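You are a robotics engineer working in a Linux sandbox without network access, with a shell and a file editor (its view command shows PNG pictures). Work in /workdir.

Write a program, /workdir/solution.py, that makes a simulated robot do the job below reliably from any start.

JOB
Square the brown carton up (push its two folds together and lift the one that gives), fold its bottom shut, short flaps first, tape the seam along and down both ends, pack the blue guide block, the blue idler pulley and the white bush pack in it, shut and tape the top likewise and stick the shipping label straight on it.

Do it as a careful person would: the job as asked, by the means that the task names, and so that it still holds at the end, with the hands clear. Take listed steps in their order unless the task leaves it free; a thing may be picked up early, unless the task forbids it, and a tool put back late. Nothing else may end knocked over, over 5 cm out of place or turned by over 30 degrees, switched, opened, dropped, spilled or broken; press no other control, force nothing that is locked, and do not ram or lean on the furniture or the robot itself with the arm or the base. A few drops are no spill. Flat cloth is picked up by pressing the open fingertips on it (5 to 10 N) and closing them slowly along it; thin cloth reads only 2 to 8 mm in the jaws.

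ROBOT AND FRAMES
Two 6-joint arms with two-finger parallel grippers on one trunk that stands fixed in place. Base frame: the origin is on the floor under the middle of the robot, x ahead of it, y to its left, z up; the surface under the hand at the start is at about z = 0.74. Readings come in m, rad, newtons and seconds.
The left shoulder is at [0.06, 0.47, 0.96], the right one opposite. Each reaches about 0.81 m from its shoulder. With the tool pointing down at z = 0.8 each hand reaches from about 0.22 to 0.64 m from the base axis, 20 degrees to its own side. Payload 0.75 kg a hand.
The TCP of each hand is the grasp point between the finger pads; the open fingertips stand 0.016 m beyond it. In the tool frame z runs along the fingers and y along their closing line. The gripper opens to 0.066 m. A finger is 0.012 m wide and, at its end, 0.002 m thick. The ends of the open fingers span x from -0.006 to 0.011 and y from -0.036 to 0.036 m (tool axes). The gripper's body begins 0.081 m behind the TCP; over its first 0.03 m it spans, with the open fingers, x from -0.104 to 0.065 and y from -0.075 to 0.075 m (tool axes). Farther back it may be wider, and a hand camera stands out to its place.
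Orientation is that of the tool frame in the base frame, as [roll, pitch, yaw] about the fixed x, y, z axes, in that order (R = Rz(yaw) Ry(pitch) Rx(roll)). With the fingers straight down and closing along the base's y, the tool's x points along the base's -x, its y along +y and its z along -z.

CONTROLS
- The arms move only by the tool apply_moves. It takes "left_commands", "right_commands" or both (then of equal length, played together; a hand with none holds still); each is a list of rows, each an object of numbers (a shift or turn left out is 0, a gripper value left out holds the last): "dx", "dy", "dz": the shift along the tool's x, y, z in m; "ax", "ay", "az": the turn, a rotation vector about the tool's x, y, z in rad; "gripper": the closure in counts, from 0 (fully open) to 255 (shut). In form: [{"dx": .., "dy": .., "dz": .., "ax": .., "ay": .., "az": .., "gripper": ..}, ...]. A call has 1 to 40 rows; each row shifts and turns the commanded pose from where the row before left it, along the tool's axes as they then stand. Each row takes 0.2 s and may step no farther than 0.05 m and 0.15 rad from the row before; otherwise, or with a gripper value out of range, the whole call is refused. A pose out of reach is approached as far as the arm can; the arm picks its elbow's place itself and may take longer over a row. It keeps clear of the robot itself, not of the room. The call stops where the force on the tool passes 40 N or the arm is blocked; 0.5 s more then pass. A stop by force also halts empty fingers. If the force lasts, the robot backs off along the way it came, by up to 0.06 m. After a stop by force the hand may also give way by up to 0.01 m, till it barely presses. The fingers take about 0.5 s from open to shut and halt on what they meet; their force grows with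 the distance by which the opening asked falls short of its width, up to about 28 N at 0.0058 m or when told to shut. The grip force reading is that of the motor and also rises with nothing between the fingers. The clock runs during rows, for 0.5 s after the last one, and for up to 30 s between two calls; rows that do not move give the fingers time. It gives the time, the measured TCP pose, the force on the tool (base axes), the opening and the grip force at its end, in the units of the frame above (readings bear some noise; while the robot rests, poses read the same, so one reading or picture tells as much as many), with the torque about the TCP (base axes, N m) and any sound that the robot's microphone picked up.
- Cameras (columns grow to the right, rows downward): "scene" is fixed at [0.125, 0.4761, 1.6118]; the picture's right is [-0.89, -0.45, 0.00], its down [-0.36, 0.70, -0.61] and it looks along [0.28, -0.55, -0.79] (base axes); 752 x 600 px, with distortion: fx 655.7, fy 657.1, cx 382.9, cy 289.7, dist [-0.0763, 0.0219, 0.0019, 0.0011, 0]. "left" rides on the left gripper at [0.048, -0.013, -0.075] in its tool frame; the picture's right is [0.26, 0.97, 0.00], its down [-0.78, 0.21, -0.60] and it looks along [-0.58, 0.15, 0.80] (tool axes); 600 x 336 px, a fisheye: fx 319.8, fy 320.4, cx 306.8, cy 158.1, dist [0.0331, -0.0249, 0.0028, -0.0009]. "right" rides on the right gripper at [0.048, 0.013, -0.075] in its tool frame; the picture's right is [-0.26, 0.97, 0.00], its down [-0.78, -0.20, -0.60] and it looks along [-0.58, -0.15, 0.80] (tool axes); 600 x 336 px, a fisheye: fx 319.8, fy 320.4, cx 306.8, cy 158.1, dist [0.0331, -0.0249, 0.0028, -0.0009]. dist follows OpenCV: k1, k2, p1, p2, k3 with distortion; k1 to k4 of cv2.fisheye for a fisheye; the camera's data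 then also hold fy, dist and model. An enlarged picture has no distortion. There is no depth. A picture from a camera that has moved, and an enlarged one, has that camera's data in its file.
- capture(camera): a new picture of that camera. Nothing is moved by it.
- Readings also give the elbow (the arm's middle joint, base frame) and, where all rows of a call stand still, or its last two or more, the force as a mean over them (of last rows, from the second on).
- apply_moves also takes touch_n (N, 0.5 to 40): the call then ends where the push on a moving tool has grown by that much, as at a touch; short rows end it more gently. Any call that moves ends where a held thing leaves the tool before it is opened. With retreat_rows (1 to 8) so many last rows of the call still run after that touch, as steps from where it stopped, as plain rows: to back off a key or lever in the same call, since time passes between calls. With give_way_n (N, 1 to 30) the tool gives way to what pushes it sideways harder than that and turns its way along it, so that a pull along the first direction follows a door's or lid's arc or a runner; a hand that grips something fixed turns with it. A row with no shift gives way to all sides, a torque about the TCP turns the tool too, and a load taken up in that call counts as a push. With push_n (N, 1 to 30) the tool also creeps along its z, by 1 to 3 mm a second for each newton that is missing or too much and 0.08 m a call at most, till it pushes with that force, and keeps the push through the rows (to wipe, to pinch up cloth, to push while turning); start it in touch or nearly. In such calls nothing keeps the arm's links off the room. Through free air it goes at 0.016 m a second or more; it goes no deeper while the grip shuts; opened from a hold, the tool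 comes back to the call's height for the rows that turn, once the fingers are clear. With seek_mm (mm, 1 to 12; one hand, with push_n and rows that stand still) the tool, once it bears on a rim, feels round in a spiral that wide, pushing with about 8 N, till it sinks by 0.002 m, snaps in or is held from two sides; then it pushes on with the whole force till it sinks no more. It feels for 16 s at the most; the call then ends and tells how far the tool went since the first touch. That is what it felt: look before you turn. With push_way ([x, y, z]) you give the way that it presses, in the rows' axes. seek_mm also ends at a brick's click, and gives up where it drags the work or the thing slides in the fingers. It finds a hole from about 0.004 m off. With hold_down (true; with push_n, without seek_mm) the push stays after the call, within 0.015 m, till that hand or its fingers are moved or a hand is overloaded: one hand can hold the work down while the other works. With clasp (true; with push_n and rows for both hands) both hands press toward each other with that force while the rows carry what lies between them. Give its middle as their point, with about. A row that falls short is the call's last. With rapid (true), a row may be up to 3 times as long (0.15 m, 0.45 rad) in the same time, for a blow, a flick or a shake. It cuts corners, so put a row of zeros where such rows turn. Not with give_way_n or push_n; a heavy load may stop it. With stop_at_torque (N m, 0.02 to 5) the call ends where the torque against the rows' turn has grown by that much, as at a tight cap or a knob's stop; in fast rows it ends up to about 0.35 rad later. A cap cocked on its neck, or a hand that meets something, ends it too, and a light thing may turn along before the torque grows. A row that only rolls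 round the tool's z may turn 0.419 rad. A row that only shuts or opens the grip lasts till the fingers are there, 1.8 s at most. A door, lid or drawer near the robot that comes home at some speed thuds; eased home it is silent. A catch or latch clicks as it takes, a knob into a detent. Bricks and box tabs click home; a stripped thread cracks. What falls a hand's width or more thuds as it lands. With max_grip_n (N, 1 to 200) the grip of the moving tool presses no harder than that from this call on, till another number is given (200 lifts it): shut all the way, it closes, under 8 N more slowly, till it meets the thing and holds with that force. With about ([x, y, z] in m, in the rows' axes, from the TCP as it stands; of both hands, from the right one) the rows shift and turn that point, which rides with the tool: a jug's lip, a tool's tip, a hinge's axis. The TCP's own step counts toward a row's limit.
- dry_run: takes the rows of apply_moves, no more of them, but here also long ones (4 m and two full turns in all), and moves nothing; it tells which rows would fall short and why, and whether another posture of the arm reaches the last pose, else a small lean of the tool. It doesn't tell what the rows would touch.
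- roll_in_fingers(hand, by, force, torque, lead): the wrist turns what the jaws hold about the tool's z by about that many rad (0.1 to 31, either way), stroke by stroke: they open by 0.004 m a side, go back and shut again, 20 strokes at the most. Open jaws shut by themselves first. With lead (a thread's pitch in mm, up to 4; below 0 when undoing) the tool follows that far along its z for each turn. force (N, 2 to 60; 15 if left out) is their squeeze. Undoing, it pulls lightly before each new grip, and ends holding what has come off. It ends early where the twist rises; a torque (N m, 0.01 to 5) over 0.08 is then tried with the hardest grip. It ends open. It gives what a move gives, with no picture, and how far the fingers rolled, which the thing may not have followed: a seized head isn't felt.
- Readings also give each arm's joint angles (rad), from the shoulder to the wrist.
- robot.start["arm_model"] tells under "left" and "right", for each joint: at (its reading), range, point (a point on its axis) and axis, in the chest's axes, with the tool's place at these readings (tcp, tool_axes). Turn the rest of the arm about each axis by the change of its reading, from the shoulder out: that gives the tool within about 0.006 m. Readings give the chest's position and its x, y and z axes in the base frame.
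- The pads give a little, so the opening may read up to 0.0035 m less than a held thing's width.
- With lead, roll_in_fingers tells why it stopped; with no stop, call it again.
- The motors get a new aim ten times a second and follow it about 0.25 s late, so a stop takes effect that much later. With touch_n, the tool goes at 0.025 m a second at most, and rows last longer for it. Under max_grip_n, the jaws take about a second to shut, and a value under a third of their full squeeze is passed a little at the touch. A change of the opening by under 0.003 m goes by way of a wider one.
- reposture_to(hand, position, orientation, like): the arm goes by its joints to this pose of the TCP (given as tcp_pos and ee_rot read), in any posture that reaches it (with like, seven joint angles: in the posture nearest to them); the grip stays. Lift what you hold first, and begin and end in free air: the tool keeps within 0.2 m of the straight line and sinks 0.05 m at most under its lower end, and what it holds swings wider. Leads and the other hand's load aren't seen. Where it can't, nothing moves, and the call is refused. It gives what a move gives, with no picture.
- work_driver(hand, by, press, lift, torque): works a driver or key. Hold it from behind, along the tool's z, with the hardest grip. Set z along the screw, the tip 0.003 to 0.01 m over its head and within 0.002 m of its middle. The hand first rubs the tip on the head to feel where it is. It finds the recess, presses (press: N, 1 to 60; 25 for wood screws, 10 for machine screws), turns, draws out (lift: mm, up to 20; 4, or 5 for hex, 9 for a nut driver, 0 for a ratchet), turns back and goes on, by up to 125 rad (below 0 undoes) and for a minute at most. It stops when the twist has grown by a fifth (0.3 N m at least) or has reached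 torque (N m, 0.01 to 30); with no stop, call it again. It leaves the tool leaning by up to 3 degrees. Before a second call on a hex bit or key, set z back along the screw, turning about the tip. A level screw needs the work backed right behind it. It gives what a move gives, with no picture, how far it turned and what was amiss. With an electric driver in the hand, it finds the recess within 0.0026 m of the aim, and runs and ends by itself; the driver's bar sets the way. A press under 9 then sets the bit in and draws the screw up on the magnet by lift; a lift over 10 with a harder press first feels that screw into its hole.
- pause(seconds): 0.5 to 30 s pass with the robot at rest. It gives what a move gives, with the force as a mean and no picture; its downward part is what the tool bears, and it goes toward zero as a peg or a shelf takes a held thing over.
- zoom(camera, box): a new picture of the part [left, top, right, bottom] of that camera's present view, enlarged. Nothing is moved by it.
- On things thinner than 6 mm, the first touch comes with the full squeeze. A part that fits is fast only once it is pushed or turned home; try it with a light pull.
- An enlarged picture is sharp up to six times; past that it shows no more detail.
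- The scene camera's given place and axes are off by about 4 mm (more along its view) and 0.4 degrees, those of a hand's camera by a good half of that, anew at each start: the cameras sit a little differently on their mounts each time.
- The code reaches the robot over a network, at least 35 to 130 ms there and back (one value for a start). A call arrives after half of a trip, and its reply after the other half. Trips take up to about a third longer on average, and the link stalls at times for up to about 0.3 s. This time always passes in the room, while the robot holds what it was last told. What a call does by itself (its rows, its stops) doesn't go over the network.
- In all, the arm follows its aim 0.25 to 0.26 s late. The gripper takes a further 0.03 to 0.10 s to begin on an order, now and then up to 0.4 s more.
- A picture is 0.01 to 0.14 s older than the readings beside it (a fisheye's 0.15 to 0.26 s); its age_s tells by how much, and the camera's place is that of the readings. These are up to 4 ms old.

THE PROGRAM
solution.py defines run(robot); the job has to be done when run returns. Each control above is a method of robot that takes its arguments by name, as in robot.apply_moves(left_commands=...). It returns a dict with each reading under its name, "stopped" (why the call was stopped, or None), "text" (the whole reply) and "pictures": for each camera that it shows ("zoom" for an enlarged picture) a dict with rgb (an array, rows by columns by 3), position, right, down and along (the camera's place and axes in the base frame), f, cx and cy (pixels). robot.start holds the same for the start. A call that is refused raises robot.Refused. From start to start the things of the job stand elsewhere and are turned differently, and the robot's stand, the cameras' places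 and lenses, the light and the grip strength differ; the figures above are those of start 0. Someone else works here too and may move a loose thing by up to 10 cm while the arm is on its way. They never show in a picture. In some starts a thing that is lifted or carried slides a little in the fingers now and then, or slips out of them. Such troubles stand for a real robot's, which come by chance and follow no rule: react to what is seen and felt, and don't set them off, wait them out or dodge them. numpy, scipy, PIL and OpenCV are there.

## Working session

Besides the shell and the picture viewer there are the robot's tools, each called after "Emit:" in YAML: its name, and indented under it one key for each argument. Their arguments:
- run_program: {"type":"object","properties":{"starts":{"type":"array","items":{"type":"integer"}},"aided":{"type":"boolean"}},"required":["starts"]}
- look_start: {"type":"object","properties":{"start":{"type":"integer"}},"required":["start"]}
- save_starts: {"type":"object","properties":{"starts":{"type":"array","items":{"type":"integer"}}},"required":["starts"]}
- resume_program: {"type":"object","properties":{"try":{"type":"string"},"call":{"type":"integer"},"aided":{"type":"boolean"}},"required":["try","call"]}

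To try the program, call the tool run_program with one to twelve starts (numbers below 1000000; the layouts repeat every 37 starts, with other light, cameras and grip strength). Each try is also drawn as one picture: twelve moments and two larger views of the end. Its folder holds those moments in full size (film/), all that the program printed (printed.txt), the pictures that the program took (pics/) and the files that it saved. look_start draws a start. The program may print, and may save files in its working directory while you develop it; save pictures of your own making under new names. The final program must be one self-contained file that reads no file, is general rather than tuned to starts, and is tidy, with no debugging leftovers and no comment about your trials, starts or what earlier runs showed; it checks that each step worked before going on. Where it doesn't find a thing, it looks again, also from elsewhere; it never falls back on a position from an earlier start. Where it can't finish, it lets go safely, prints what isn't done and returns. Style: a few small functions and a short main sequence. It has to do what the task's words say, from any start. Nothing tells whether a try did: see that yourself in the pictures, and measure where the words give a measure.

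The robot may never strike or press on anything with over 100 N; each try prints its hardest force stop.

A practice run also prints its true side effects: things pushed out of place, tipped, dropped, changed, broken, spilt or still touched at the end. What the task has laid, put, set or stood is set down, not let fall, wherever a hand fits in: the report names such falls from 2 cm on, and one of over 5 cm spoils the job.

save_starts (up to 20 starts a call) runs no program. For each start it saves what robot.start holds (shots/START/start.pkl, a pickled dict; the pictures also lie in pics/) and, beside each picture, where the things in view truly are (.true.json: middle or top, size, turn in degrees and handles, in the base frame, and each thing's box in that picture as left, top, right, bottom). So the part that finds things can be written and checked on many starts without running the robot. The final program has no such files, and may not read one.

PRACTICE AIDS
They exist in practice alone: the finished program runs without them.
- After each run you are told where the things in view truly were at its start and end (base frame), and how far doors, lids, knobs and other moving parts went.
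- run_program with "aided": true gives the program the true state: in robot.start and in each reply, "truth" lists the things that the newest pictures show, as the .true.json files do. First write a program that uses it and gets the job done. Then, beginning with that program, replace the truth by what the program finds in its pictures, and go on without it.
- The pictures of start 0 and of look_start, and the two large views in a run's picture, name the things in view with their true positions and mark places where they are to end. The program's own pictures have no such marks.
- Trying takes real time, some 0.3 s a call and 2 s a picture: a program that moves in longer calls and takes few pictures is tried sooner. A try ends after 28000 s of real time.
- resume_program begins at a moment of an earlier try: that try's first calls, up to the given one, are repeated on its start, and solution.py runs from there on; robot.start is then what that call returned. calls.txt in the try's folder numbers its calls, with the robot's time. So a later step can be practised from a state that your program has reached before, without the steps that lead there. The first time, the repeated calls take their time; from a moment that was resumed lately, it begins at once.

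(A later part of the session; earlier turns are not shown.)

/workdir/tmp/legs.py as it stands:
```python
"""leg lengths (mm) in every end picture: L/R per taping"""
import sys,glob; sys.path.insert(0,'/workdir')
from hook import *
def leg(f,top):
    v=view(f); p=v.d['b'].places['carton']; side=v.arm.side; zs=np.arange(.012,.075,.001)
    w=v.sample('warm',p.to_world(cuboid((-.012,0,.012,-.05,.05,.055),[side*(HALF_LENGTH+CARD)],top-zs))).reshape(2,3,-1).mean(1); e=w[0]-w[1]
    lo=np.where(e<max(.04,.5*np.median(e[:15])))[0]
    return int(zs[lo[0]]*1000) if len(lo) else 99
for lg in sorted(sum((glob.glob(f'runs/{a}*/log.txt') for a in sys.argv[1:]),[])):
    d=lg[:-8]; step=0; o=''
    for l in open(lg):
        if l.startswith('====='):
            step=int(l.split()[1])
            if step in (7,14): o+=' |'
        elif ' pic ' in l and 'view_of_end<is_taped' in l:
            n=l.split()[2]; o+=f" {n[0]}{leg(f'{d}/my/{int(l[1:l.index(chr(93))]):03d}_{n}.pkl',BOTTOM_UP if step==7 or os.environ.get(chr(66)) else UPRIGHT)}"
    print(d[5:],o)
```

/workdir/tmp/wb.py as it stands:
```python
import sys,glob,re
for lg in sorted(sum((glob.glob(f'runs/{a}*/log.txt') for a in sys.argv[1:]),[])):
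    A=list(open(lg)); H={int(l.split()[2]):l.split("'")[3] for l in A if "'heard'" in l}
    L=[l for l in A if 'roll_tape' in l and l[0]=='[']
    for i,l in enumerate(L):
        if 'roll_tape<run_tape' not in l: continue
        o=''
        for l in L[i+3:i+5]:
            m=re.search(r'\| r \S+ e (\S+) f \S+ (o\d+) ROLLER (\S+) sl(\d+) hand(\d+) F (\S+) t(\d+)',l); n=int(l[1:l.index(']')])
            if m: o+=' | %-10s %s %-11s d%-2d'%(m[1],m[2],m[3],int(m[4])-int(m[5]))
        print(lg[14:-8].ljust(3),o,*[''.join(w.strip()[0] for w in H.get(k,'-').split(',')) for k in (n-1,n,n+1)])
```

Emit:
run_program:
  starts: [132,134,135,39,142,143,144,145]
  aided: true

```text
start 132: the program ran to its end; ended at 1177 s after 498 calls; force stops 0; side effects: none; picture: runs/125_start132/film.png
truly, at the start (base frame, m): brown carton middle [0.427, -0.213, 0.742], turned -90.0 degrees; blue guide block middle [0.441, -0.026, 0.754], turned -108.0 degrees; brown carton inside top [0.382, -0.213, 0.828], turned -90.0 degrees; blue idler pulley middle [0.354, 0.114, 0.753], turned 34.0 degrees; white bush pack middle [0.472, 0.133, 0.755], turned 81.0 degrees; shipping label middle [0.587, 0.147, 0.815], turned -104.0 degrees; brown carton back top flap middle [0.52, -0.383, 0.752], turned to 0.0 degrees (shut 90.0, open 0.0); brown carton back wall middle [0.427, -0.383, 0.752], turned to 178.0 degrees (shut 90.0, open 0.0); brown carton back bottom flap middle [0.333, -0.383, 0.752], turned to 0.0 degrees (shut 90.0, open 0.0); brown carton front top flap middle [0.521, -0.213, 0.742], turned to 0.0 degrees (shut 90.0, open 0.0); brown carton left top flap middle [0.517, -0.178, 0.749], turned to 0.0 degrees (shut 90.0, open 0.0); brown carton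 left wall middle [0.427, -0.178, 0.749], turned to 2.0 degrees (shut 90.0, open 0.0); brown carton front bottom flap middle [0.333, -0.213, 0.742], turned to 0.0 degrees (shut 90.0, open 0.0); brown carton left bottom flap middle [0.337, -0.178, 0.749], turned to 0.0 degrees (shut 90.0, open 0.0); red tape gun middle [0.592, -0.606, 0.769], turned 6.0 degrees; label feeder middle [0.612, 0.14, 0.777], turned -104.0 degrees
truly, at the end (base frame, m): brown carton middle [0.462, -0.101, 0.792], turned -52.0 degrees; shipping label middle [0.43, -0.129, 0.845], turned -142.0 degrees; red tape gun middle [0.599, -0.604, 0.769], turned 6.0 degrees; brown carton right wall middle [0.47, -0.251, 0.792], turned to 88.8 degrees (shut 90.0, open 0.0); brown carton right top flap middle [0.443, -0.218, 0.839], turned to 90.0 degrees (shut 90.0, open 0.0)
truly, parts that move: brown carton back top flap turns from 90 (shut) to 0 (open) degrees: 0 at the start, -2.7 to 90.3 on the way, 90.1 at the end; brown carton back wall turns from 90 (shut) to 0 (open) degrees: 178 at the start, 45 to 178 on the way, 91.2 at the end; brown carton back bottom flap turns from 90 (shut) to 0 (open) degrees: 0 at the start, 0 to 90.5 on the way, 90 at the end; brown carton front top flap turns from 90 (shut) to 0 (open) degrees: 0 at the start, -0.6 to 90.4 on the way, 90.3 at the end; brown carton left top flap turns from 90 (shut) to 0 (open) degrees: 0 at the start, 0 to 150.6 on the way, 91.7 at the end; brown carton left wall turns from 90 (shut) to 0 (open) degrees: 2 at the start, 2 to 135 on the way, 88.8 at the end; brown carton front bottom flap turns from 90 (shut) to 0 (open) degrees: 0 at the start, 0 to 90.3 on the way, 90 at the end; brown carton left bottom flap turns from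 90 (shut) to 0 (open) degrees: 0 at the start, 0 to 149.6 on the way, 89.7 at the end
DONE 1177s call 498 C 395,-155,792 y38 up90 p-0 w89 rt90

start 134: the program ran to its end; ended at 1960 s after 746 calls; force stops 0; side effects: none; picture: runs/125_start134/film.png
truly, at the start (base frame, m): brown carton middle [0.42, -0.115, 0.742], turned -90.0 degrees; blue guide block middle [0.313, 0.138, 0.754], turned 2.0 degrees; brown carton inside top [0.375, -0.115, 0.828], turned -90.0 degrees; blue idler pulley middle [0.474, 0.243, 0.753], turned 91.0 degrees; white bush pack middle [0.432, 0.102, 0.755], turned 138.0 degrees; shipping label middle [0.535, 0.12, 0.815], turned -90.0 degrees; brown carton left bottom flap middle [0.33, -0.08, 0.749], turned to 0.0 degrees (shut 90.0, open 0.0); brown carton front bottom flap middle [0.326, -0.115, 0.742], turned to 0.0 degrees (shut 90.0, open 0.0); brown carton left wall middle [0.42, -0.08, 0.749], turned to 2.0 degrees (shut 90.0, open 0.0); brown carton back bottom flap middle [0.326, -0.285, 0.752], turned to 0.0 degrees (shut 90.0, open 0.0); brown carton left top flap middle [0.51, -0.08, 0.749], turned to 0.0 degrees (shut 90.0, open 0.0); brown carton front top flap middle [0.514, -0.115, 0.742], turned to 0.0 degrees (shut 90.0, open 0.0); brown carton back wall middle [0.42, -0.285, 0.752], turned to 178.0 degrees (shut 90.0, open 0.0); brown carton right bottom flap middle [0.33, -0.32, 0.745], turned to -0.0 degrees (shut 90.0, open 0.0); brown carton right wall middle [0.42, -0.32, 0.745], turned to 2.0 degrees (shut 90.0, open 0.0); brown carton back top flap middle [0.514, -0.285, 0.752], turned to 0.0 degrees (shut 90.0, open 0.0)
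truly, at the end (base frame, m): brown carton middle [0.465, -0.107, 0.792], turned -54.0 degrees; shipping label middle [0.432, -0.137, 0.845], turned -144.0 degrees; red tape gun middle [0.436, -0.533, 0.769], turned 10.0 degrees; brown carton right top flap middle [0.442, -0.224, 0.839], turned to 90.0 degrees (shut 90.0, open 0.0); brown carton right wall middle [0.469, -0.258, 0.792], turned to 88.9 degrees (shut 90.0, open 0.0); brown carton back top flap middle [0.362, -0.187, 0.843], turned to 90.0 degrees (shut 90.0, open 0.0); brown carton back wall middle [0.327, -0.213, 0.792], turned to 91.1 degrees (shut 90.0, open 0.0); brown carton front top flap middle [0.43, -0.133, 0.843], turned to 90.3 degrees (shut 90.0, open 0.0); brown carton left top flap middle [0.35, -0.096, 0.838], turned to 91.0 degrees (shut 90.0, open 0.0)
truly, parts that move: brown carton left bottom flap turns from 90 (shut) to 0 (open) degrees: 0 at the start, 0 to 149.8 on the way, 89.8 at the end; brown carton front bottom flap turns from 90 (shut) to 0 (open) degrees: 0 at the start, 0 to 90.4 on the way, 90 at the end; brown carton left wall turns from 90 (shut) to 0 (open) degrees: 2 at the start, 2 to 135 on the way, 88.9 at the end; brown carton back bottom flap turns from 90 (shut) to 0 (open) degrees: 0 at the start, 0 to 90.4 on the way, 90 at the end; brown carton left top flap turns from 90 (shut) to 0 (open) degrees: 0 at the start, 0 to 149.7 on the way, 91 at the end; brown carton front top flap turns from 90 (shut) to 0 (open) degrees: 0 at the start, -0.6 to 90.3 on the way, 90.3 at the end; brown carton back wall turns from 90 (shut) to 0 (open) degrees: 178 at the start, 45 to 178 on the way, 91.1 at the end; brown carton right bottom flap turns from 90 (shut) to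 0 (open) degrees: -0 at the start, -0 to 153.1 on the way, 89.7 at the end
DONE 1960s call 746 C 396,-160,792 y36 up90 p0 w89 bt90 ft90 lt91 rt90

start 135: the program ran to its end; ended at 1555 s after 627 calls; force stops 2, the hardest at 42 N; side effects: none; picture: runs/125_start135/film.png
truly, at the start (base frame, m): brown carton middle [0.42, -0.065, 0.742], turned -90.0 degrees; blue guide block middle [0.425, 0.102, 0.754], turned -81.0 degrees; brown carton inside top [0.375, -0.065, 0.828], turned -90.0 degrees; blue idler pulley middle [0.292, 0.272, 0.753], turned 116.0 degrees; white bush pack middle [0.423, 0.201, 0.755], turned 147.0 degrees; shipping label middle [0.535, 0.17, 0.815], turned -90.0 degrees; label feeder middle [0.561, 0.17, 0.777], turned -90.0 degrees; brown carton left bottom flap middle [0.33, -0.03, 0.749], turned to 0.0 degrees (shut 90.0, open 0.0); brown carton front bottom flap middle [0.326, -0.065, 0.742], turned to 0.0 degrees (shut 90.0, open 0.0); brown carton left wall middle [0.42, -0.03, 0.749], turned to 2.0 degrees (shut 90.0, open 0.0); brown carton back bottom flap middle [0.326, -0.235, 0.752], turned to 0.0 degrees (shut 90.0, open 0.0); brown carton back wall middle [0.42, -0.235, 0.752], turned to 178.0 degrees (shut 90.0, open 0.0); brown carton left top flap middle [0.51, -0.03, 0.749], turned to 0.0 degrees (shut 90.0, open 0.0); brown carton front top flap middle [0.514, -0.065, 0.742], turned to 0.0 degrees (shut 90.0, open 0.0); brown carton right bottom flap middle [0.33, -0.27, 0.745], turned to -0.0 degrees (shut 90.0, open 0.0); brown carton right wall middle [0.42, -0.27, 0.745], turned to 2.0 degrees (shut 90.0, open 0.0)
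truly, at the end (base frame, m): brown carton middle [0.466, -0.113, 0.792], turned -51.0 degrees; shipping label middle [0.431, -0.14, 0.845], turned -141.0 degrees; red tape gun middle [0.438, -0.481, 0.769], turned 7.0 degrees; brown carton right top flap middle [0.448, -0.23, 0.839], turned to 90.0 degrees (shut 90.0, open 0.0); brown carton right wall middle [0.475, -0.264, 0.792], turned to 88.8 degrees (shut 90.0, open 0.0); brown carton back top flap middle [0.366, -0.197, 0.843], turned to 90.0 degrees (shut 90.0, open 0.0); brown carton back wall middle [0.332, -0.224, 0.792], turned to 91.2 degrees (shut 90.0, open 0.0); brown carton front top flap middle [0.432, -0.14, 0.843], turned to 90.3 degrees (shut 90.0, open 0.0); brown carton left top flap middle [0.351, -0.106, 0.838], turned to 91.3 degrees (shut 90.0, open 0.0); brown carton left wall middle [0.323, -0.073, 0.792], turned to 88.8 degrees (shut 90.0, open 0.0)
truly, parts that move: brown carton left bottom flap turns from 90 (shut) to 0 (open) degrees: 0 at the start, 0 to 148.9 on the way, 89.8 at the end; brown carton front bottom flap turns from 90 (shut) to 0 (open) degrees: 0 at the start, 0 to 90.3 on the way, 90 at the end; brown carton left wall turns from 90 (shut) to 0 (open) degrees: 2 at the start, 2 to 135 on the way, 88.8 at the end; brown carton back bottom flap turns from 90 (shut) to 0 (open) degrees: 0 at the start, 0 to 90.5 on the way, 90 at the end; brown carton back wall turns from 90 (shut) to 0 (open) degrees: 178 at the start, 45 to 178 on the way, 91.2 at the end; brown carton left top flap turns from 90 (shut) to 0 (open) degrees: 0 at the start, 0 to 149.8 on the way, 91.3 at the end; brown carton front top flap turns from 90 (shut) to 0 (open) degrees: 0 at the start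, -0.6 to 90.4 on the way, 90.3 at the end; brown carton right bottom flap turns from 90 (shut) to 0 (open) degrees: -0 at the start, -0 to 157.4 on the way, 89.7 at the end
  ! call 122 raise_fold<square_up stopped in row 13 (right hand): the force on the tool passed its limit at 40 N {}
  ! call 233 run_tape<tape_seam stopped in row 7 (left hand): the arm was blocked {}
  ! call 239 lay_gun<put_gun stopped in row 12 (right hand): the force on the tool passed its limit at 42 N {}
  ! call 406 pick<fetch stopped in row 12 (left hand): the held thing left the tool {}
DONE 1555s call 627 C 399,-168,792 y39 up90 p-0 w89 bt90 ft90 lt91 rt90

start 39: the program ran to its end; ended at 1254 s after 478 calls; force stops 12, the hardest at 46 N; side effects: none; picture: runs/125_start39/film.png
truly, at the start (base frame, m): brown carton middle [0.467, -0.154, 0.742], turned -82.0 degrees; blue guide block middle [0.414, 0.124, 0.754], turned -44.0 degrees; brown carton inside top [0.423, -0.161, 0.828], turned -82.0 degrees; blue idler pulley middle [0.547, 0.26, 0.753], turned 0.0 degrees; white bush pack middle [0.551, 0.092, 0.755], turned 87.0 degrees; shipping label middle [0.646, 0.09, 0.815], turned -75.0 degrees; brown carton front bottom flap middle [0.374, -0.168, 0.742], turned to 0.0 degrees (shut 90.0, open 0.0); brown carton left bottom flap middle [0.373, -0.133, 0.749], turned to 0.0 degrees (shut 90.0, open 0.0); brown carton back bottom flap middle [0.399, -0.336, 0.752], turned to 0.0 degrees (shut 90.0, open 0.0); brown carton left wall middle [0.462, -0.12, 0.749], turned to 2.0 degrees (shut 90.0, open 0.0); brown carton back wall middle [0.492, -0.322, 0.752], turned to 178.0 degrees (shut 90.0, open 0.0); brown carton left top flap middle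 [0.551, -0.107, 0.749], turned to 0.0 degrees (shut 90.0, open 0.0); brown carton front top flap middle [0.56, -0.141, 0.742], turned to 0.0 degrees (shut 90.0, open 0.0); brown carton back top flap middle [0.585, -0.309, 0.752], turned to 0.0 degrees (shut 90.0, open 0.0)
truly, at the end (base frame, m): brown carton middle [0.467, -0.154, 0.742], turned -82.0 degrees; blue guide block middle [0.376, 0.26, 0.754], turned -180.0 degrees; brown carton inside top [0.423, -0.161, 0.828], turned -82.0 degrees; blue idler pulley middle [0.547, 0.26, 0.753], turned 0.0 degrees; white bush pack middle [0.591, 0.093, 0.755], turned 97.0 degrees; shipping label middle [0.646, 0.09, 0.815], turned -75.0 degrees; label feeder middle [0.671, 0.097, 0.777], turned -75.0 degrees; brown carton left top flap middle [0.551, -0.107, 0.749], turned to 0.0 degrees (shut 90.0, open 0.0); brown carton front top flap middle [0.56, -0.141, 0.742], turned to 0.0 degrees (shut 90.0, open 0.0); brown carton left wall middle [0.462, -0.12, 0.749], turned to 2.0 degrees (shut 90.0, open 0.0); brown carton left bottom flap middle [0.373, -0.133, 0.749], turned to 0.0 degrees (shut 90.0, open 0.0); brown carton back bottom flap middle [0.399, -0.336, 0.752], turned to 0.0 degrees (shut 90.0, open 0.0); brown carton front bottom flap middle [0.374, -0.168, 0.742], turned to 0.0 degrees (shut 90.0, open 0.0); brown carton back wall middle [0.492, -0.322, 0.752], turned to 178.0 degrees (shut 90.0, open 0.0); red tape gun middle [0.63, -0.543, 0.769], turned 5.0 degrees
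truly, parts that move: brown carton front bottom flap turns from 90 (shut) to 0 (open) degrees: 0 at the start, 0 to 0 on the way, 0 at the end; brown carton left bottom flap turns from 90 (shut) to 0 (open) degrees: 0 at the start, 0 to 0 on the way, 0 at the end; brown carton back bottom flap turns from 90 (shut) to 0 (open) degrees: 0 at the start, 0 to 0 on the way, 0 at the end; brown carton left wall turns from 90 (shut) to 0 (open) degrees: 2 at the start, 2 to 2 on the way, 2 at the end; brown carton back wall turns from 90 (shut) to 0 (open) degrees: 178 at the start, 178 to 178 on the way, 178 at the end; brown carton left top flap turns from 90 (shut) to 0 (open) degrees: 0 at the start, 0 to 0 on the way, 0 at the end; brown carton front top flap turns from 90 (shut) to 0 (open) degrees: 0 at the start, 0 to 0 on the way, 0 at the end; brown carton back top flap turns from 90 (shut) to 0 (open) degrees: 0 at the start, 0 to 0 on the way, 0 at the end
  ! call 254 pick<clear_goods stopped in row 3 (left hand): the force on the tool passed its limit at 40 N {}
  ! call 255 pick<clear_goods stopped in row 5 (left hand): the force on the tool passed its limit at 45 N {}
RETRY step 2 call 289: the bush pack cannot be picked up
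  ! call 319 pick<clear_goods stopped in row 3 (left hand): the force on the tool passed its limit at 40 N {}
  ! call 320 pick<clear_goods stopped in row 6 (left hand): the force on the tool passed its limit at 40 N {}
  ! call 350 pick<clear_goods stopped in row 3 (left hand): the force on the tool passed its limit at 40 N {}
  ! call 351 pick<clear_goods stopped in row 6 (left hand): the force on the tool passed its limit at 46 N {}
  ! call 381 pick<clear_goods stopped in row 3 (left hand): the force on the tool passed its limit at 40 N {}
  ! call 382 pick<clear_goods stopped in row 6 (left hand): the force on the tool passed its limit at 46 N {}
  ! call 445 pick<clear_goods stopped in row 3 (left hand): the force on the tool passed its limit at 40 N {}
  ! call 446 pick<clear_goods stopped in row 6 (left hand): the force on the tool passed its limit at 44 N {}
  ! call 476 pick<clear_goods stopped in row 3 (left hand): the force on the tool passed its limit at 40 N {}
  ! call 477 pick<clear_goods stopped in row 5 (left hand): the force on the tool passed its limit at 42 N {}
FAILED step 2 call 478 1254s: the bush pack cannot be picked up C 480,-238,747 y8 up-0 p0 w2

start 142: the program ran to its end; ended at 1453 s after 582 calls; force stops 0; side effects: none; picture: runs/125_start142/film.png
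truly, at the start (base frame, m): brown carton middle [0.42, -0.165, 0.742], turned -90.0 degrees; blue guide block middle [0.417, 0.183, 0.754], turned -180.0 degrees; brown carton inside top [0.375, -0.165, 0.828], turned -90.0 degrees; blue idler pulley middle [0.447, -0.001, 0.753], turned 103.0 degrees; white bush pack middle [0.337, 0.174, 0.755], turned 126.0 degrees; shipping label middle [0.535, 0.07, 0.815], turned -90.0 degrees; brown carton back wall middle [0.42, -0.335, 0.752], turned to 178.0 degrees (shut 90.0, open 0.0); brown carton back top flap middle [0.514, -0.335, 0.752], turned to 0.0 degrees (shut 90.0, open 0.0); brown carton right wall middle [0.42, -0.37, 0.745], turned to 2.0 degrees (shut 90.0, open 0.0); brown carton back bottom flap middle [0.326, -0.335, 0.752], turned to 0.0 degrees (shut 90.0, open 0.0); brown carton right top flap middle [0.51, -0.37, 0.745], turned to -0.0 degrees (shut 90.0, open 0.0); brown carton left wall middle [0.42, -0.13, 0.749], turned to 2.0 degrees (shut 90.0, open 0.0); brown carton front top flap middle [0.514, -0.165, 0.742], turned to 0.0 degrees (shut 90.0, open 0.0); brown carton right bottom flap middle [0.33, -0.37, 0.745], turned to -0.0 degrees (shut 90.0, open 0.0); brown carton left top flap middle [0.51, -0.13, 0.749], turned to 0.0 degrees (shut 90.0, open 0.0); brown carton front bottom flap middle [0.326, -0.165, 0.742], turned to 0.0 degrees (shut 90.0, open 0.0)
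truly, at the end (base frame, m): brown carton middle [0.462, -0.111, 0.792], turned -53.0 degrees; shipping label middle [0.428, -0.137, 0.845], turned -142.0 degrees; red tape gun middle [0.435, -0.585, 0.769], turned 10.0 degrees; brown carton right wall middle [0.469, -0.262, 0.792], turned to 88.0 degrees (shut 90.0, open 0.0); brown carton right top flap middle [0.442, -0.229, 0.836], turned to 93.9 degrees (shut 90.0, open 0.0); brown carton back top flap middle [0.362, -0.194, 0.843], turned to 90.1 degrees (shut 90.0, open 0.0); brown carton back wall middle [0.327, -0.221, 0.792], turned to 92.0 degrees (shut 90.0, open 0.0); brown carton front top flap middle [0.428, -0.137, 0.843], turned to 90.3 degrees (shut 90.0, open 0.0)
truly, parts that move: brown carton back wall turns from 90 (shut) to 0 (open) degrees: 178 at the start, 45 to 178 on the way, 92 at the end; brown carton back top flap turns from 90 (shut) to 0 (open) degrees: 0 at the start, -1.1 to 90.4 on the way, 90.1 at the end; brown carton right wall turns from 90 (shut) to 0 (open) degrees: 2 at the start, 2 to 135 on the way, 88 at the end; brown carton back bottom flap turns from 90 (shut) to 0 (open) degrees: 0 at the start, 0 to 90.5 on the way, 90 at the end; brown carton right top flap turns from 90 (shut) to 0 (open) degrees: -0 at the start, -0 to 154.2 on the way, 93.9 at the end; brown carton left wall turns from 90 (shut) to 0 (open) degrees: 2 at the start, 2 to 135 on the way, 88 at the end; brown carton front top flap turns from 90 (shut) to 0 (open) degrees: 0 at the start, -0.1 to 90.4 on the way, 90.3 at the end; brown carton right bottom flap turns from 90 (shut) to 0 (open) degrees: -0 at the start, -0 to 157.6 on the way, 89.8 at the end
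DONE 1453s call 582 C 395,-166,792 y37 up90 p0 w88 bt90 ft90 rt93

start 143: the program ran to its end; ended at 1372 s after 539 calls; force stops 0; side effects: none; picture: runs/125_start143/film.png
truly, at the start (base frame, m): brown carton middle [0.52, -0.165, 0.742], turned -90.0 degrees; blue guide block middle [0.37, 0.022, 0.754], turned -171.0 degrees; brown carton inside top [0.475, -0.165, 0.828], turned -90.0 degrees; blue idler pulley middle [0.392, 0.155, 0.753], turned -173.0 degrees; white bush pack middle [0.544, 0.018, 0.755], turned 31.0 degrees; shipping label middle [0.635, 0.07, 0.815], turned -90.0 degrees; brown carton front bottom flap middle [0.426, -0.165, 0.742], turned to 0.0 degrees (shut 90.0, open 0.0); brown carton left bottom flap middle [0.43, -0.13, 0.749], turned to 0.0 degrees (shut 90.0, open 0.0); brown carton back bottom flap middle [0.426, -0.335, 0.752], turned to 0.0 degrees (shut 90.0, open 0.0); brown carton right bottom flap middle [0.43, -0.37, 0.745], turned to -0.0 degrees (shut 90.0, open 0.0); brown carton left wall middle [0.52, -0.13, 0.749], turned to 2.0 degrees (shut 90.0, open 0.0); brown carton back wall middle [0.52, -0.335, 0.752], turned to 178.0 degrees (shut 90.0, open 0.0); label feeder middle [0.661, 0.07, 0.777], turned -90.0 degrees; brown carton right wall middle [0.52, -0.37, 0.745], turned to 2.0 degrees (shut 90.0, open 0.0); brown carton left top flap middle [0.61, -0.13, 0.749], turned to 0.0 degrees (shut 90.0, open 0.0); brown carton front top flap middle [0.614, -0.165, 0.742], turned to 0.0 degrees (shut 90.0, open 0.0)
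truly, at the end (base frame, m): brown carton middle [0.457, -0.105, 0.792], turned -51.0 degrees; shipping label middle [0.419, -0.135, 0.845], turned -141.0 degrees; red tape gun middle [0.533, -0.585, 0.769], turned 10.0 degrees; brown carton right wall middle [0.466, -0.256, 0.792], turned to 88.8 degrees (shut 90.0, open 0.0); brown carton right top flap middle [0.439, -0.223, 0.839], turned to 90.0 degrees (shut 90.0, open 0.0); brown carton back top flap middle [0.357, -0.19, 0.843], turned to 90.0 degrees (shut 90.0, open 0.0); brown carton back wall middle [0.323, -0.217, 0.792], turned to 91.2 degrees (shut 90.0, open 0.0); brown carton front top flap middle [0.423, -0.132, 0.843], turned to 90.3 degrees (shut 90.0, open 0.0)
truly, parts that move: brown carton front bottom flap turns from 90 (shut) to 0 (open) degrees: 0 at the start, -0.3 to 90.4 on the way, 90 at the end; brown carton left bottom flap turns from 90 (shut) to 0 (open) degrees: 0 at the start, 0 to 150.9 on the way, 89.8 at the end; brown carton back bottom flap turns from 90 (shut) to 0 (open) degrees: 0 at the start, 0 to 90.5 on the way, 90 at the end; brown carton right bottom flap turns from 90 (shut) to 0 (open) degrees: -0 at the start, -0 to 155.7 on the way, 89.8 at the end; brown carton left wall turns from 90 (shut) to 0 (open) degrees: 2 at the start, 2 to 135 on the way, 88.8 at the end; brown carton back wall turns from 90 (shut) to 0 (open) degrees: 178 at the start, 45 to 178 on the way, 91.2 at the end; brown carton right wall turns from 90 (shut) to 0 (open) degrees: 2 at the start, 2 to 135 on the way, 88.8 at the end; brown carton left top flap turns from 90 (shut) to 0 (open) degrees: 0 at the start, 0 to 150.5 on the way, 91.8 at the end
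DONE 1372s call 539 C 390,-161,792 y39 up90 p0 w89 bt90 ft90 rt90

start 144: the program ran to its end; ended at 1482 s after 604 calls; force stops 0; side effects: none; picture: runs/125_start144/film.png
truly, at the start (base frame, m): brown carton middle [0.496, -0.207, 0.742], turned -66.0 degrees; blue guide block middle [0.444, 0.055, 0.754], turned -121.0 degrees; brown carton inside top [0.456, -0.225, 0.828], turned -66.0 degrees; blue idler pulley middle [0.322, 0.146, 0.753], turned 158.0 degrees; white bush pack middle [0.461, 0.2, 0.755], turned 119.0 degrees; shipping label middle [0.591, 0.133, 0.815], turned -130.0 degrees; brown carton left bottom flap middle [0.4, -0.212, 0.749], turned to 0.0 degrees (shut 90.0, open 0.0); brown carton front bottom flap middle [0.411, -0.246, 0.742], turned to 0.0 degrees (shut 90.0, open 0.0); brown carton left wall middle [0.482, -0.175, 0.749], turned to 2.0 degrees (shut 90.0, open 0.0); brown carton left top flap middle [0.564, -0.138, 0.749], turned to 0.0 degrees (shut 90.0, open 0.0); brown carton front top flap middle [0.582, -0.169, 0.742], turned to 0.0 degrees (shut 90.0, open 0.0); brown carton back bottom flap middle [0.48, -0.401, 0.752], turned to 0.0 degrees (shut 90.0, open 0.0); label feeder middle [0.611, 0.117, 0.777], turned -130.0 degrees; brown carton back wall middle [0.566, -0.362, 0.752], turned to 178.0 degrees (shut 90.0, open 0.0); brown carton back top flap middle [0.652, -0.324, 0.752], turned to 0.0 degrees (shut 90.0, open 0.0)
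truly, at the end (base frame, m): brown carton middle [0.451, -0.119, 0.792], turned -55.0 degrees; shipping label middle [0.412, -0.151, 0.845], turned -145.0 degrees; red tape gun middle [0.506, -0.594, 0.769], turned 24.0 degrees; brown carton right wall middle [0.452, -0.271, 0.792], turned to 87.9 degrees (shut 90.0, open 0.0); brown carton right top flap middle [0.426, -0.237, 0.835], turned to 94.8 degrees (shut 90.0, open 0.0); brown carton back top flap middle [0.348, -0.199, 0.843], turned to 90.1 degrees (shut 90.0, open 0.0); brown carton back wall middle [0.312, -0.224, 0.792], turned to 92.1 degrees (shut 90.0, open 0.0); brown carton front top flap middle [0.415, -0.144, 0.843], turned to 90.3 degrees (shut 90.0, open 0.0)
truly, parts that move: brown carton left bottom flap turns from 90 (shut) to 0 (open) degrees: 0 at the start, 0 to 150.4 on the way, 89.8 at the end; brown carton front bottom flap turns from 90 (shut) to 0 (open) degrees: 0 at the start, -1.2 to 90.4 on the way, 90 at the end; brown carton left wall turns from 90 (shut) to 0 (open) degrees: 2 at the start, 2 to 135 on the way, 87.9 at the end; brown carton left top flap turns from 90 (shut) to 0 (open) degrees: 0 at the start, 0 to 150.5 on the way, 91.8 at the end; brown carton front top flap turns from 90 (shut) to 0 (open) degrees: 0 at the start, -0.5 to 90.4 on the way, 90.3 at the end; brown carton back bottom flap turns from 90 (shut) to 0 (open) degrees: 0 at the start, -0.5 to 90.4 on the way, 90 at the end; brown carton back wall turns from 90 (shut) to 0 (open) degrees: 178 at the start, 45 to 178 on the way, 92.1 at the end; brown carton back top flap turns from 90 (shut) to 0 (open) degrees: 0 at the start, -1.2 to 90.4 on the way, 90.1 at the end
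DONE 1482s call 604 C 382,-171,792 y35 up90 p0 w88 bt90 ft90 rt94

start 145: the program ran to its end; ended at 1254 s after 510 calls; force stops 0; side effects: none; picture: runs/125_start145/film.png
truly, at the start (base frame, m): brown carton middle [0.47, -0.165, 0.742], turned -90.0 degrees; blue guide block middle [0.323, 0.011, 0.754], turned -167.0 degrees; brown carton inside top [0.425, -0.165, 0.828], turned -90.0 degrees; blue idler pulley middle [0.343, 0.168, 0.753], turned 130.0 degrees; white bush pack middle [0.469, 0.218, 0.755], turned -168.0 degrees; shipping label middle [0.585, 0.07, 0.815], turned -90.0 degrees; brown carton front bottom flap middle [0.376, -0.165, 0.742], turned to 0.0 degrees (shut 90.0, open 0.0); brown carton left bottom flap middle [0.38, -0.13, 0.749], turned to 0.0 degrees (shut 90.0, open 0.0); brown carton back bottom flap middle [0.376, -0.335, 0.752], turned to 0.0 degrees (shut 90.0, open 0.0); brown carton left wall middle [0.47, -0.13, 0.749], turned to 2.0 degrees (shut 90.0, open 0.0); brown carton back wall middle [0.47, -0.335, 0.752], turned to 178.0 degrees (shut 90.0, open 0.0); brown carton left top flap middle [0.56, -0.13, 0.749], turned to 0.0 degrees (shut 90.0, open 0.0); brown carton front top flap middle [0.564, -0.165, 0.742], turned to 0.0 degrees (shut 90.0, open 0.0); brown carton back top flap middle [0.564, -0.335, 0.752], turned to 0.0 degrees (shut 90.0, open 0.0); label feeder middle [0.611, 0.07, 0.777], turned -90.0 degrees
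truly, at the end (base frame, m): brown carton middle [0.463, -0.105, 0.792], turned -52.0 degrees; shipping label middle [0.434, -0.139, 0.845], turned -142.0 degrees; red tape gun middle [0.483, -0.583, 0.769], turned 10.0 degrees; brown carton right wall middle [0.472, -0.257, 0.792], turned to 88.0 degrees (shut 90.0, open 0.0); brown carton right top flap middle [0.445, -0.224, 0.837], turned to 92.9 degrees (shut 90.0, open 0.0); brown carton back top flap middle [0.364, -0.191, 0.843], turned to 90.1 degrees (shut 90.0, open 0.0); brown carton back wall middle [0.331, -0.217, 0.792], turned to 92.0 degrees (shut 90.0, open 0.0); brown carton front top flap middle [0.429, -0.132, 0.843], turned to 90.3 degrees (shut 90.0, open 0.0)
truly, parts that move: brown carton front bottom flap turns from 90 (shut) to 0 (open) degrees: 0 at the start, 0 to 90.3 on the way, 90 at the end; brown carton left bottom flap turns from 90 (shut) to 0 (open) degrees: 0 at the start, 0 to 149.5 on the way, 89.7 at the end; brown carton back bottom flap turns from 90 (shut) to 0 (open) degrees: 0 at the start, 0 to 90.4 on the way, 90 at the end; brown carton left wall turns from 90 (shut) to 0 (open) degrees: 2 at the start, 2 to 135 on the way, 88 at the end; brown carton back wall turns from 90 (shut) to 0 (open) degrees: 178 at the start, 45 to 178 on the way, 92 at the end; brown carton left top flap turns from 90 (shut) to 0 (open) degrees: 0 at the start, 0 to 150.2 on the way, 91.6 at the end; brown carton front top flap turns from 90 (shut) to 0 (open) degrees: 0 at the start, -0.4 to 90.4 on the way, 90.3 at the end; brown carton back top flap turns from 90 (shut) to 0 (open) degrees: 0 at the start, -0.8 to 90.4 on the way, 90.1 at the end
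DONE 1254s call 510 C 397,-161,792 y38 up90 p0 w88 bt90 ft90 rt92
```

```bash
cd /workdir; python3 tmp/wb.py 125; python3 tmp/legs.py 125
```

```text
132  | 5,-2,-7    o22 -11,135,-45 d2  | 7,-4,-13   o23 -13,136,-56 d5  r - s
132  | 1,-3,-7    o23 -6,136,-46  d3  | 2,-5,-12   o23 -8,135,-52  d4  r sr rs
134  | 7,-3,-9    o24 -5,137,-57  d8  | 6,-5,-11   o24 -4,137,-61  d7  sr - s
134  | 11,-3,-7   o23 -0,136,-53  d6  | 11,-6,-12  o24 -0,137,-61  d8  - - s
134  | 12,-4,-6   o24 0,135,-54   d7  | 12,-9,-12  o24 -8,137,-64  d9  - - s
134  | 10,-5,-8   o24 -8,137,-57  d8  | 11,-9,-11  o24 -18,136,-65 d9  r - s
134  | 4,-3,-11   o24 -4,137,-59  d7  | 3,-5,-15   o24 -7,136,-64  d7  sr - rs
134  | 11,-7,-8   o24 -10,136,-54 d7  | 9,-12,-14  o24 -12,137,-63 d8  sr - rs
134  | 13,-5,-7   o24 -6,136,-53  d7  | 11,-11,-12 o24 -8,137,-60  d7  rsr - rs
135  | 11,-3,-7   o24 7,133,-63   d8  | 12,-9,-11  o24 9,134,-72   d10 r - s
135  | 2,-2,-17   o22 -2,137,-54  d2  | 2,-3,-14   o22 -1,136,-54  d3  r - s
135  | -0,-1,-10  o22 -15,134,-46 d1  | 1,-1,-10   o22 -15,134,-46 d1  - - s
135  | 2,-2,-10   o22 8,136,-51   d3  | 2,-3,-13   o23 7,136,-55   d4  rsr - rs
142  | 0,2,-14    o22 1,136,-53   d3  | 3,1,-13    o22 3,136,-55   d4  r - s
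142  | 1,-1,-9    o23 -22,135,-50 d3  | 1,-2,-11   o23 -23,134,-52 d3  r - s
142  | -0,-2,-11  o22 -1,136,-49  d3  | -0,-2,-11  o22 -1,136,-49  d3  r - srs
143  | 4,-1,-8    o23 -18,134,-51 d5  | 5,-2,-13   o23 -22,133,-56 d6  rr - s
143  | -1,-2,-10  o23 -12,136,-44 d3  | -1,-3,-11  o23 -14,135,-44 d3  r - s
144  | 5,2,-9     o23 0,136,-54   d6  | 5,1,-13    o23 1,135,-57   d7  r - s
144  | -2,-1,-9   o23 -14,135,-52 d5  | 1,-2,-9    o23 -14,135,-53 d6  - - s
144  | -0,-1,-9   o23 -14,135,-46 d3  | 1,-2,-8    o23 -13,135,-46 d4  - - s
144  | 3,-3,-11   o23 -4,136,-50  d5  | 5,-5,-12   o23 -3,135,-55  d7  r sr rs
145  | 1,-1,-11   o23 -8,136,-53  d4  | 2,-1,-11   o23 -7,135,-54  d4  r - s
145  | 1,-3,-10   o23 2,137,-50   d3  | 1,-5,-14   o23 3,136,-54   d4  r sr s
125_start132  | l61 r54 | l99 r99
125_start134  | l12 l12 l12 l62 r61 | l12 l12 l42 r99
125_start135  | l12 l60 r58 | l12 l99 r99
125_start142  | l56 r59 | l12 l99 r99
125_start143  | l60 r60 | l99 r99
125_start144  | l59 r58 | l12 l12 l99 r99
125_start145  | l62 r60 | l99 r99
125_start39 
```

```bash
cd /workdir && cp tmp/src_110/h_tape.py src/h_tape.py; grep -n "bush pack" runs/125_start39/log.txt | grep "/0 " | awk '{print $1,$5,$6,$7,$9}' | uniq -f1 | head -24 | tr '\n' ';'; echo; grep -E "^\[|!" runs/125_start39/log.txt | grep -E "pick<|set_aside|hover" | grep -v " pic " | sed 's/||.*//' | head -44 | cut -c1-140
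```

```text
52: 549,87 y85.0 m0.80 -2,-5;94: 550,87 y84.5 m0.81 -1,-5;99: 550,87 y84.5 m0.80 -1,-5;106: 550,87 y84.5 m0.81 -1,-5;113: 550,87 y84.5 m0.83 -1,-5;120: 549,87 y86.0 m0.82 -2,-5;127: 549,87 y85.0 m0.83 -2,-5;139: 573,83 y89.0 m0.79 -2,-5;153: 573,83 y89.5 m0.77 -2,-5;160: 573,83 y88.5 m0.77 -2,-5;167: 574,83 y88.5 m0.78 -1,-5;178: 589,88 y95.0 m0.62 -2,-5;185: 589,88 y95.5 m0.64 -2,-5;192: 589,88 y94.5 m0.66 -2,-5;199: 588,88 y94.5 m0.61 -3,-5;206: 589,88 y95.0 m0.64 -2,-5;217: 589,88 y94.0 m0.64 -2,-5;224: 589,88 y95.5 m0.66 -2,-5;238: 589,88 y94.0 m0.64 -2,-5;245: 589,88 y95.5 m0.63 -2,-5;256: 589,88 y94.5 m0.66 -2,-5;263: 589,88 y95.5 m0.65 -2,-5;270: 589,88 y94.5 m0.64 -2,-5;277: 589,88 y94.5 m0.63 -2,-5;
[76] 139s hover_and_look<pick | l 446,153,888 e -1,-1,-0 f -2,2,0 o66 
[79] 143s pick<clear_goods | l 410,115,879 e -4,-3,1 f -1,-1,2 o66 
[80] 144s pick<clear_goods | l 412,115,785 e -1,-4,2 f 0,-0,1 o66 
[82] 146s pick<clear_goods | l 414,120,748 e 0,2,-0 f -0,0,1 o66 
[83] 149s pick<clear_goods | l 414,120,865 e 0,2,-6 f 0,0,-3 o52 <block 2,-2,-6 t0> 
[84] 158s set_aside<clear_goods | l 380,258,871 e -0,-2,1 f 2,-1,0 o52 <block 0,3,-7 t1> 
[85] 160s set_aside<clear_goods | l 378,259,748 e -2,-1,-2 f 0,-0,0 o52 <block 0,2,-7 t1> 
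[86] 163s set_aside<clear_goods | l 379,257,878 e -1,-3,0 f -0,-0,-3 o66 
[96] 183s hover_and_look<pick | l 552,123,890 e -1,1,-3 f -4,2,0 o66 
[102] 198s hover_and_look<pick | l 552,120,892 e -1,-2,-1 f -4,3,-0 o66 
[108] 213s hover_and_look<pick | l 552,119,889 e -1,-3,-4 f -5,3,-0 o66 
[114] 228s hover_and_look<pick | l 550,118,891 e -2,-4,-2 f -3,3,0 o66 
[120] 242s pick<clear_goods | l 527,70,876 e -1,-4,-2 f -4,4,1 o61 
[121] 244s pick<clear_goods | l 532,68,784 e -1,-5,-0 f 0,-1,1 o61 
[124] 246s pick<clear_goods | l 550,70,756 e 2,-3,3 f -5,4,4 o61 
[125] 254s pick<clear_goods | l 522,71,867 e -1,-3,-9 f 0,0,-2 o0 
[126] 256s pick<clear_goods | l 528,74,869 e -0,-0,-9 f 1,-1,-2 o66 
[130] 270s hover_and_look<pick | l 573,113,891 e -1,-5,-2 f -4,3,0 o66 
[136] 285s hover_and_look<pick | l 572,113,892 e -2,-5,-1 f -6,4,0 o66 
[142] 301s hover_and_look<pick | l 573,114,892 e -0,-4,-1 f -1,2,0 o66 
[148] 316s hover_and_look<pick | l 573,115,893 e -1,-3,-0 f -4,2,-1 o66 
[154] 332s pick<clear_goods | l 553,65,879 e -0,-3,0 f -5,3,1 o61 
[155] 333s pick<clear_goods | l 557,64,785 e -2,-4,0 f 1,-1,0 o61 
[157] 335s pick<clear_goods | l 563,54,757 e -11,-14,4 f -17,10,9 o59 <pack 35,10,5 t0> 
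[158] 343s pick<clear_goods | l 547,66,869 e -2,-2,-7 f 0,0,-2 o0 
[159] 345s pick<clear_goods | l 554,70,871 e 1,2,-8 f 0,-1,-3 o66 
[163] 360s hover_and_look<pick | l 585,146,866 e 1,-2,-1 f -6,2,-0 o66 
[169] 377s hover_and_look<pick | l 582,144,868 e -1,-4,1 f -2,1,1 o66 
[175] 394s hover_and_look<pick | l 581,143,865 e -3,-4,-2 f -6,3,1 o66 
[181] 411s hover_and_look<pick | l 582,144,864 e -2,-4,-3 f -6,3,-1 o66 
[187] 428s pick<clear_goods | l 582,120,870 e -4,-4,-3 f -6,4,-0 o61 
[188] 430s pick<clear_goods | l 595,113,816 e 9,-5,36 f -10,7,25 o59 <pack 11,-8,63 t0> <label -23,48,15 t0> 
[192] 434s pick<clear_goods | l 569,131,864 e -17,7,-9 f 2,-0,-2 o66 
[196] 449s hover_and_look<pick | l 582,142,864 e -3,-5,-3 f -6,2,1 o66 
[202] 467s hover_and_look<pick | l 581,145,865 e -2,-4,-2 f -5,2,0 o66 
[208] 484s hover_and_look<pick | l 583,145,864 e -0,-3,-3 f -6,3,-1 o66 
[214] 502s hover_and_look<pick | l 585,143,864 e -0,-4,-3 f -7,2,-1 o66 
[220] 519s pick<clear_goods | l 585,119,871 e -1,-4,-2 f -0,0,1 o61 
[221] 520s pick<clear_goods | l 596,114,817 e 10,-3,37 f -12,8,27 o59 <pack 11,-9,64 t0> <label -24,47,17 t0> 
[225] 524s pick<clear_goods | l 566,128,864 e -19,4,-9 f 1,-0,-1 o66 
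[229] 540s hover_and_look<pick | l 583,145,864 e -1,-3,-3 f -6,2,1 o66 
[235] 557s hover_and_look<pick | l 583,144,866 e -0,-4,-0 f -3,1,1 o66 
[241] 574s hover_and_look<pick | l 583,145,865 e -1,-3,-2 f -5,2,1 o66 
[247] 592s hover_and_look<pick | l 582,143,864 e -2,-5,-3 f -6,3,0 o66 
```

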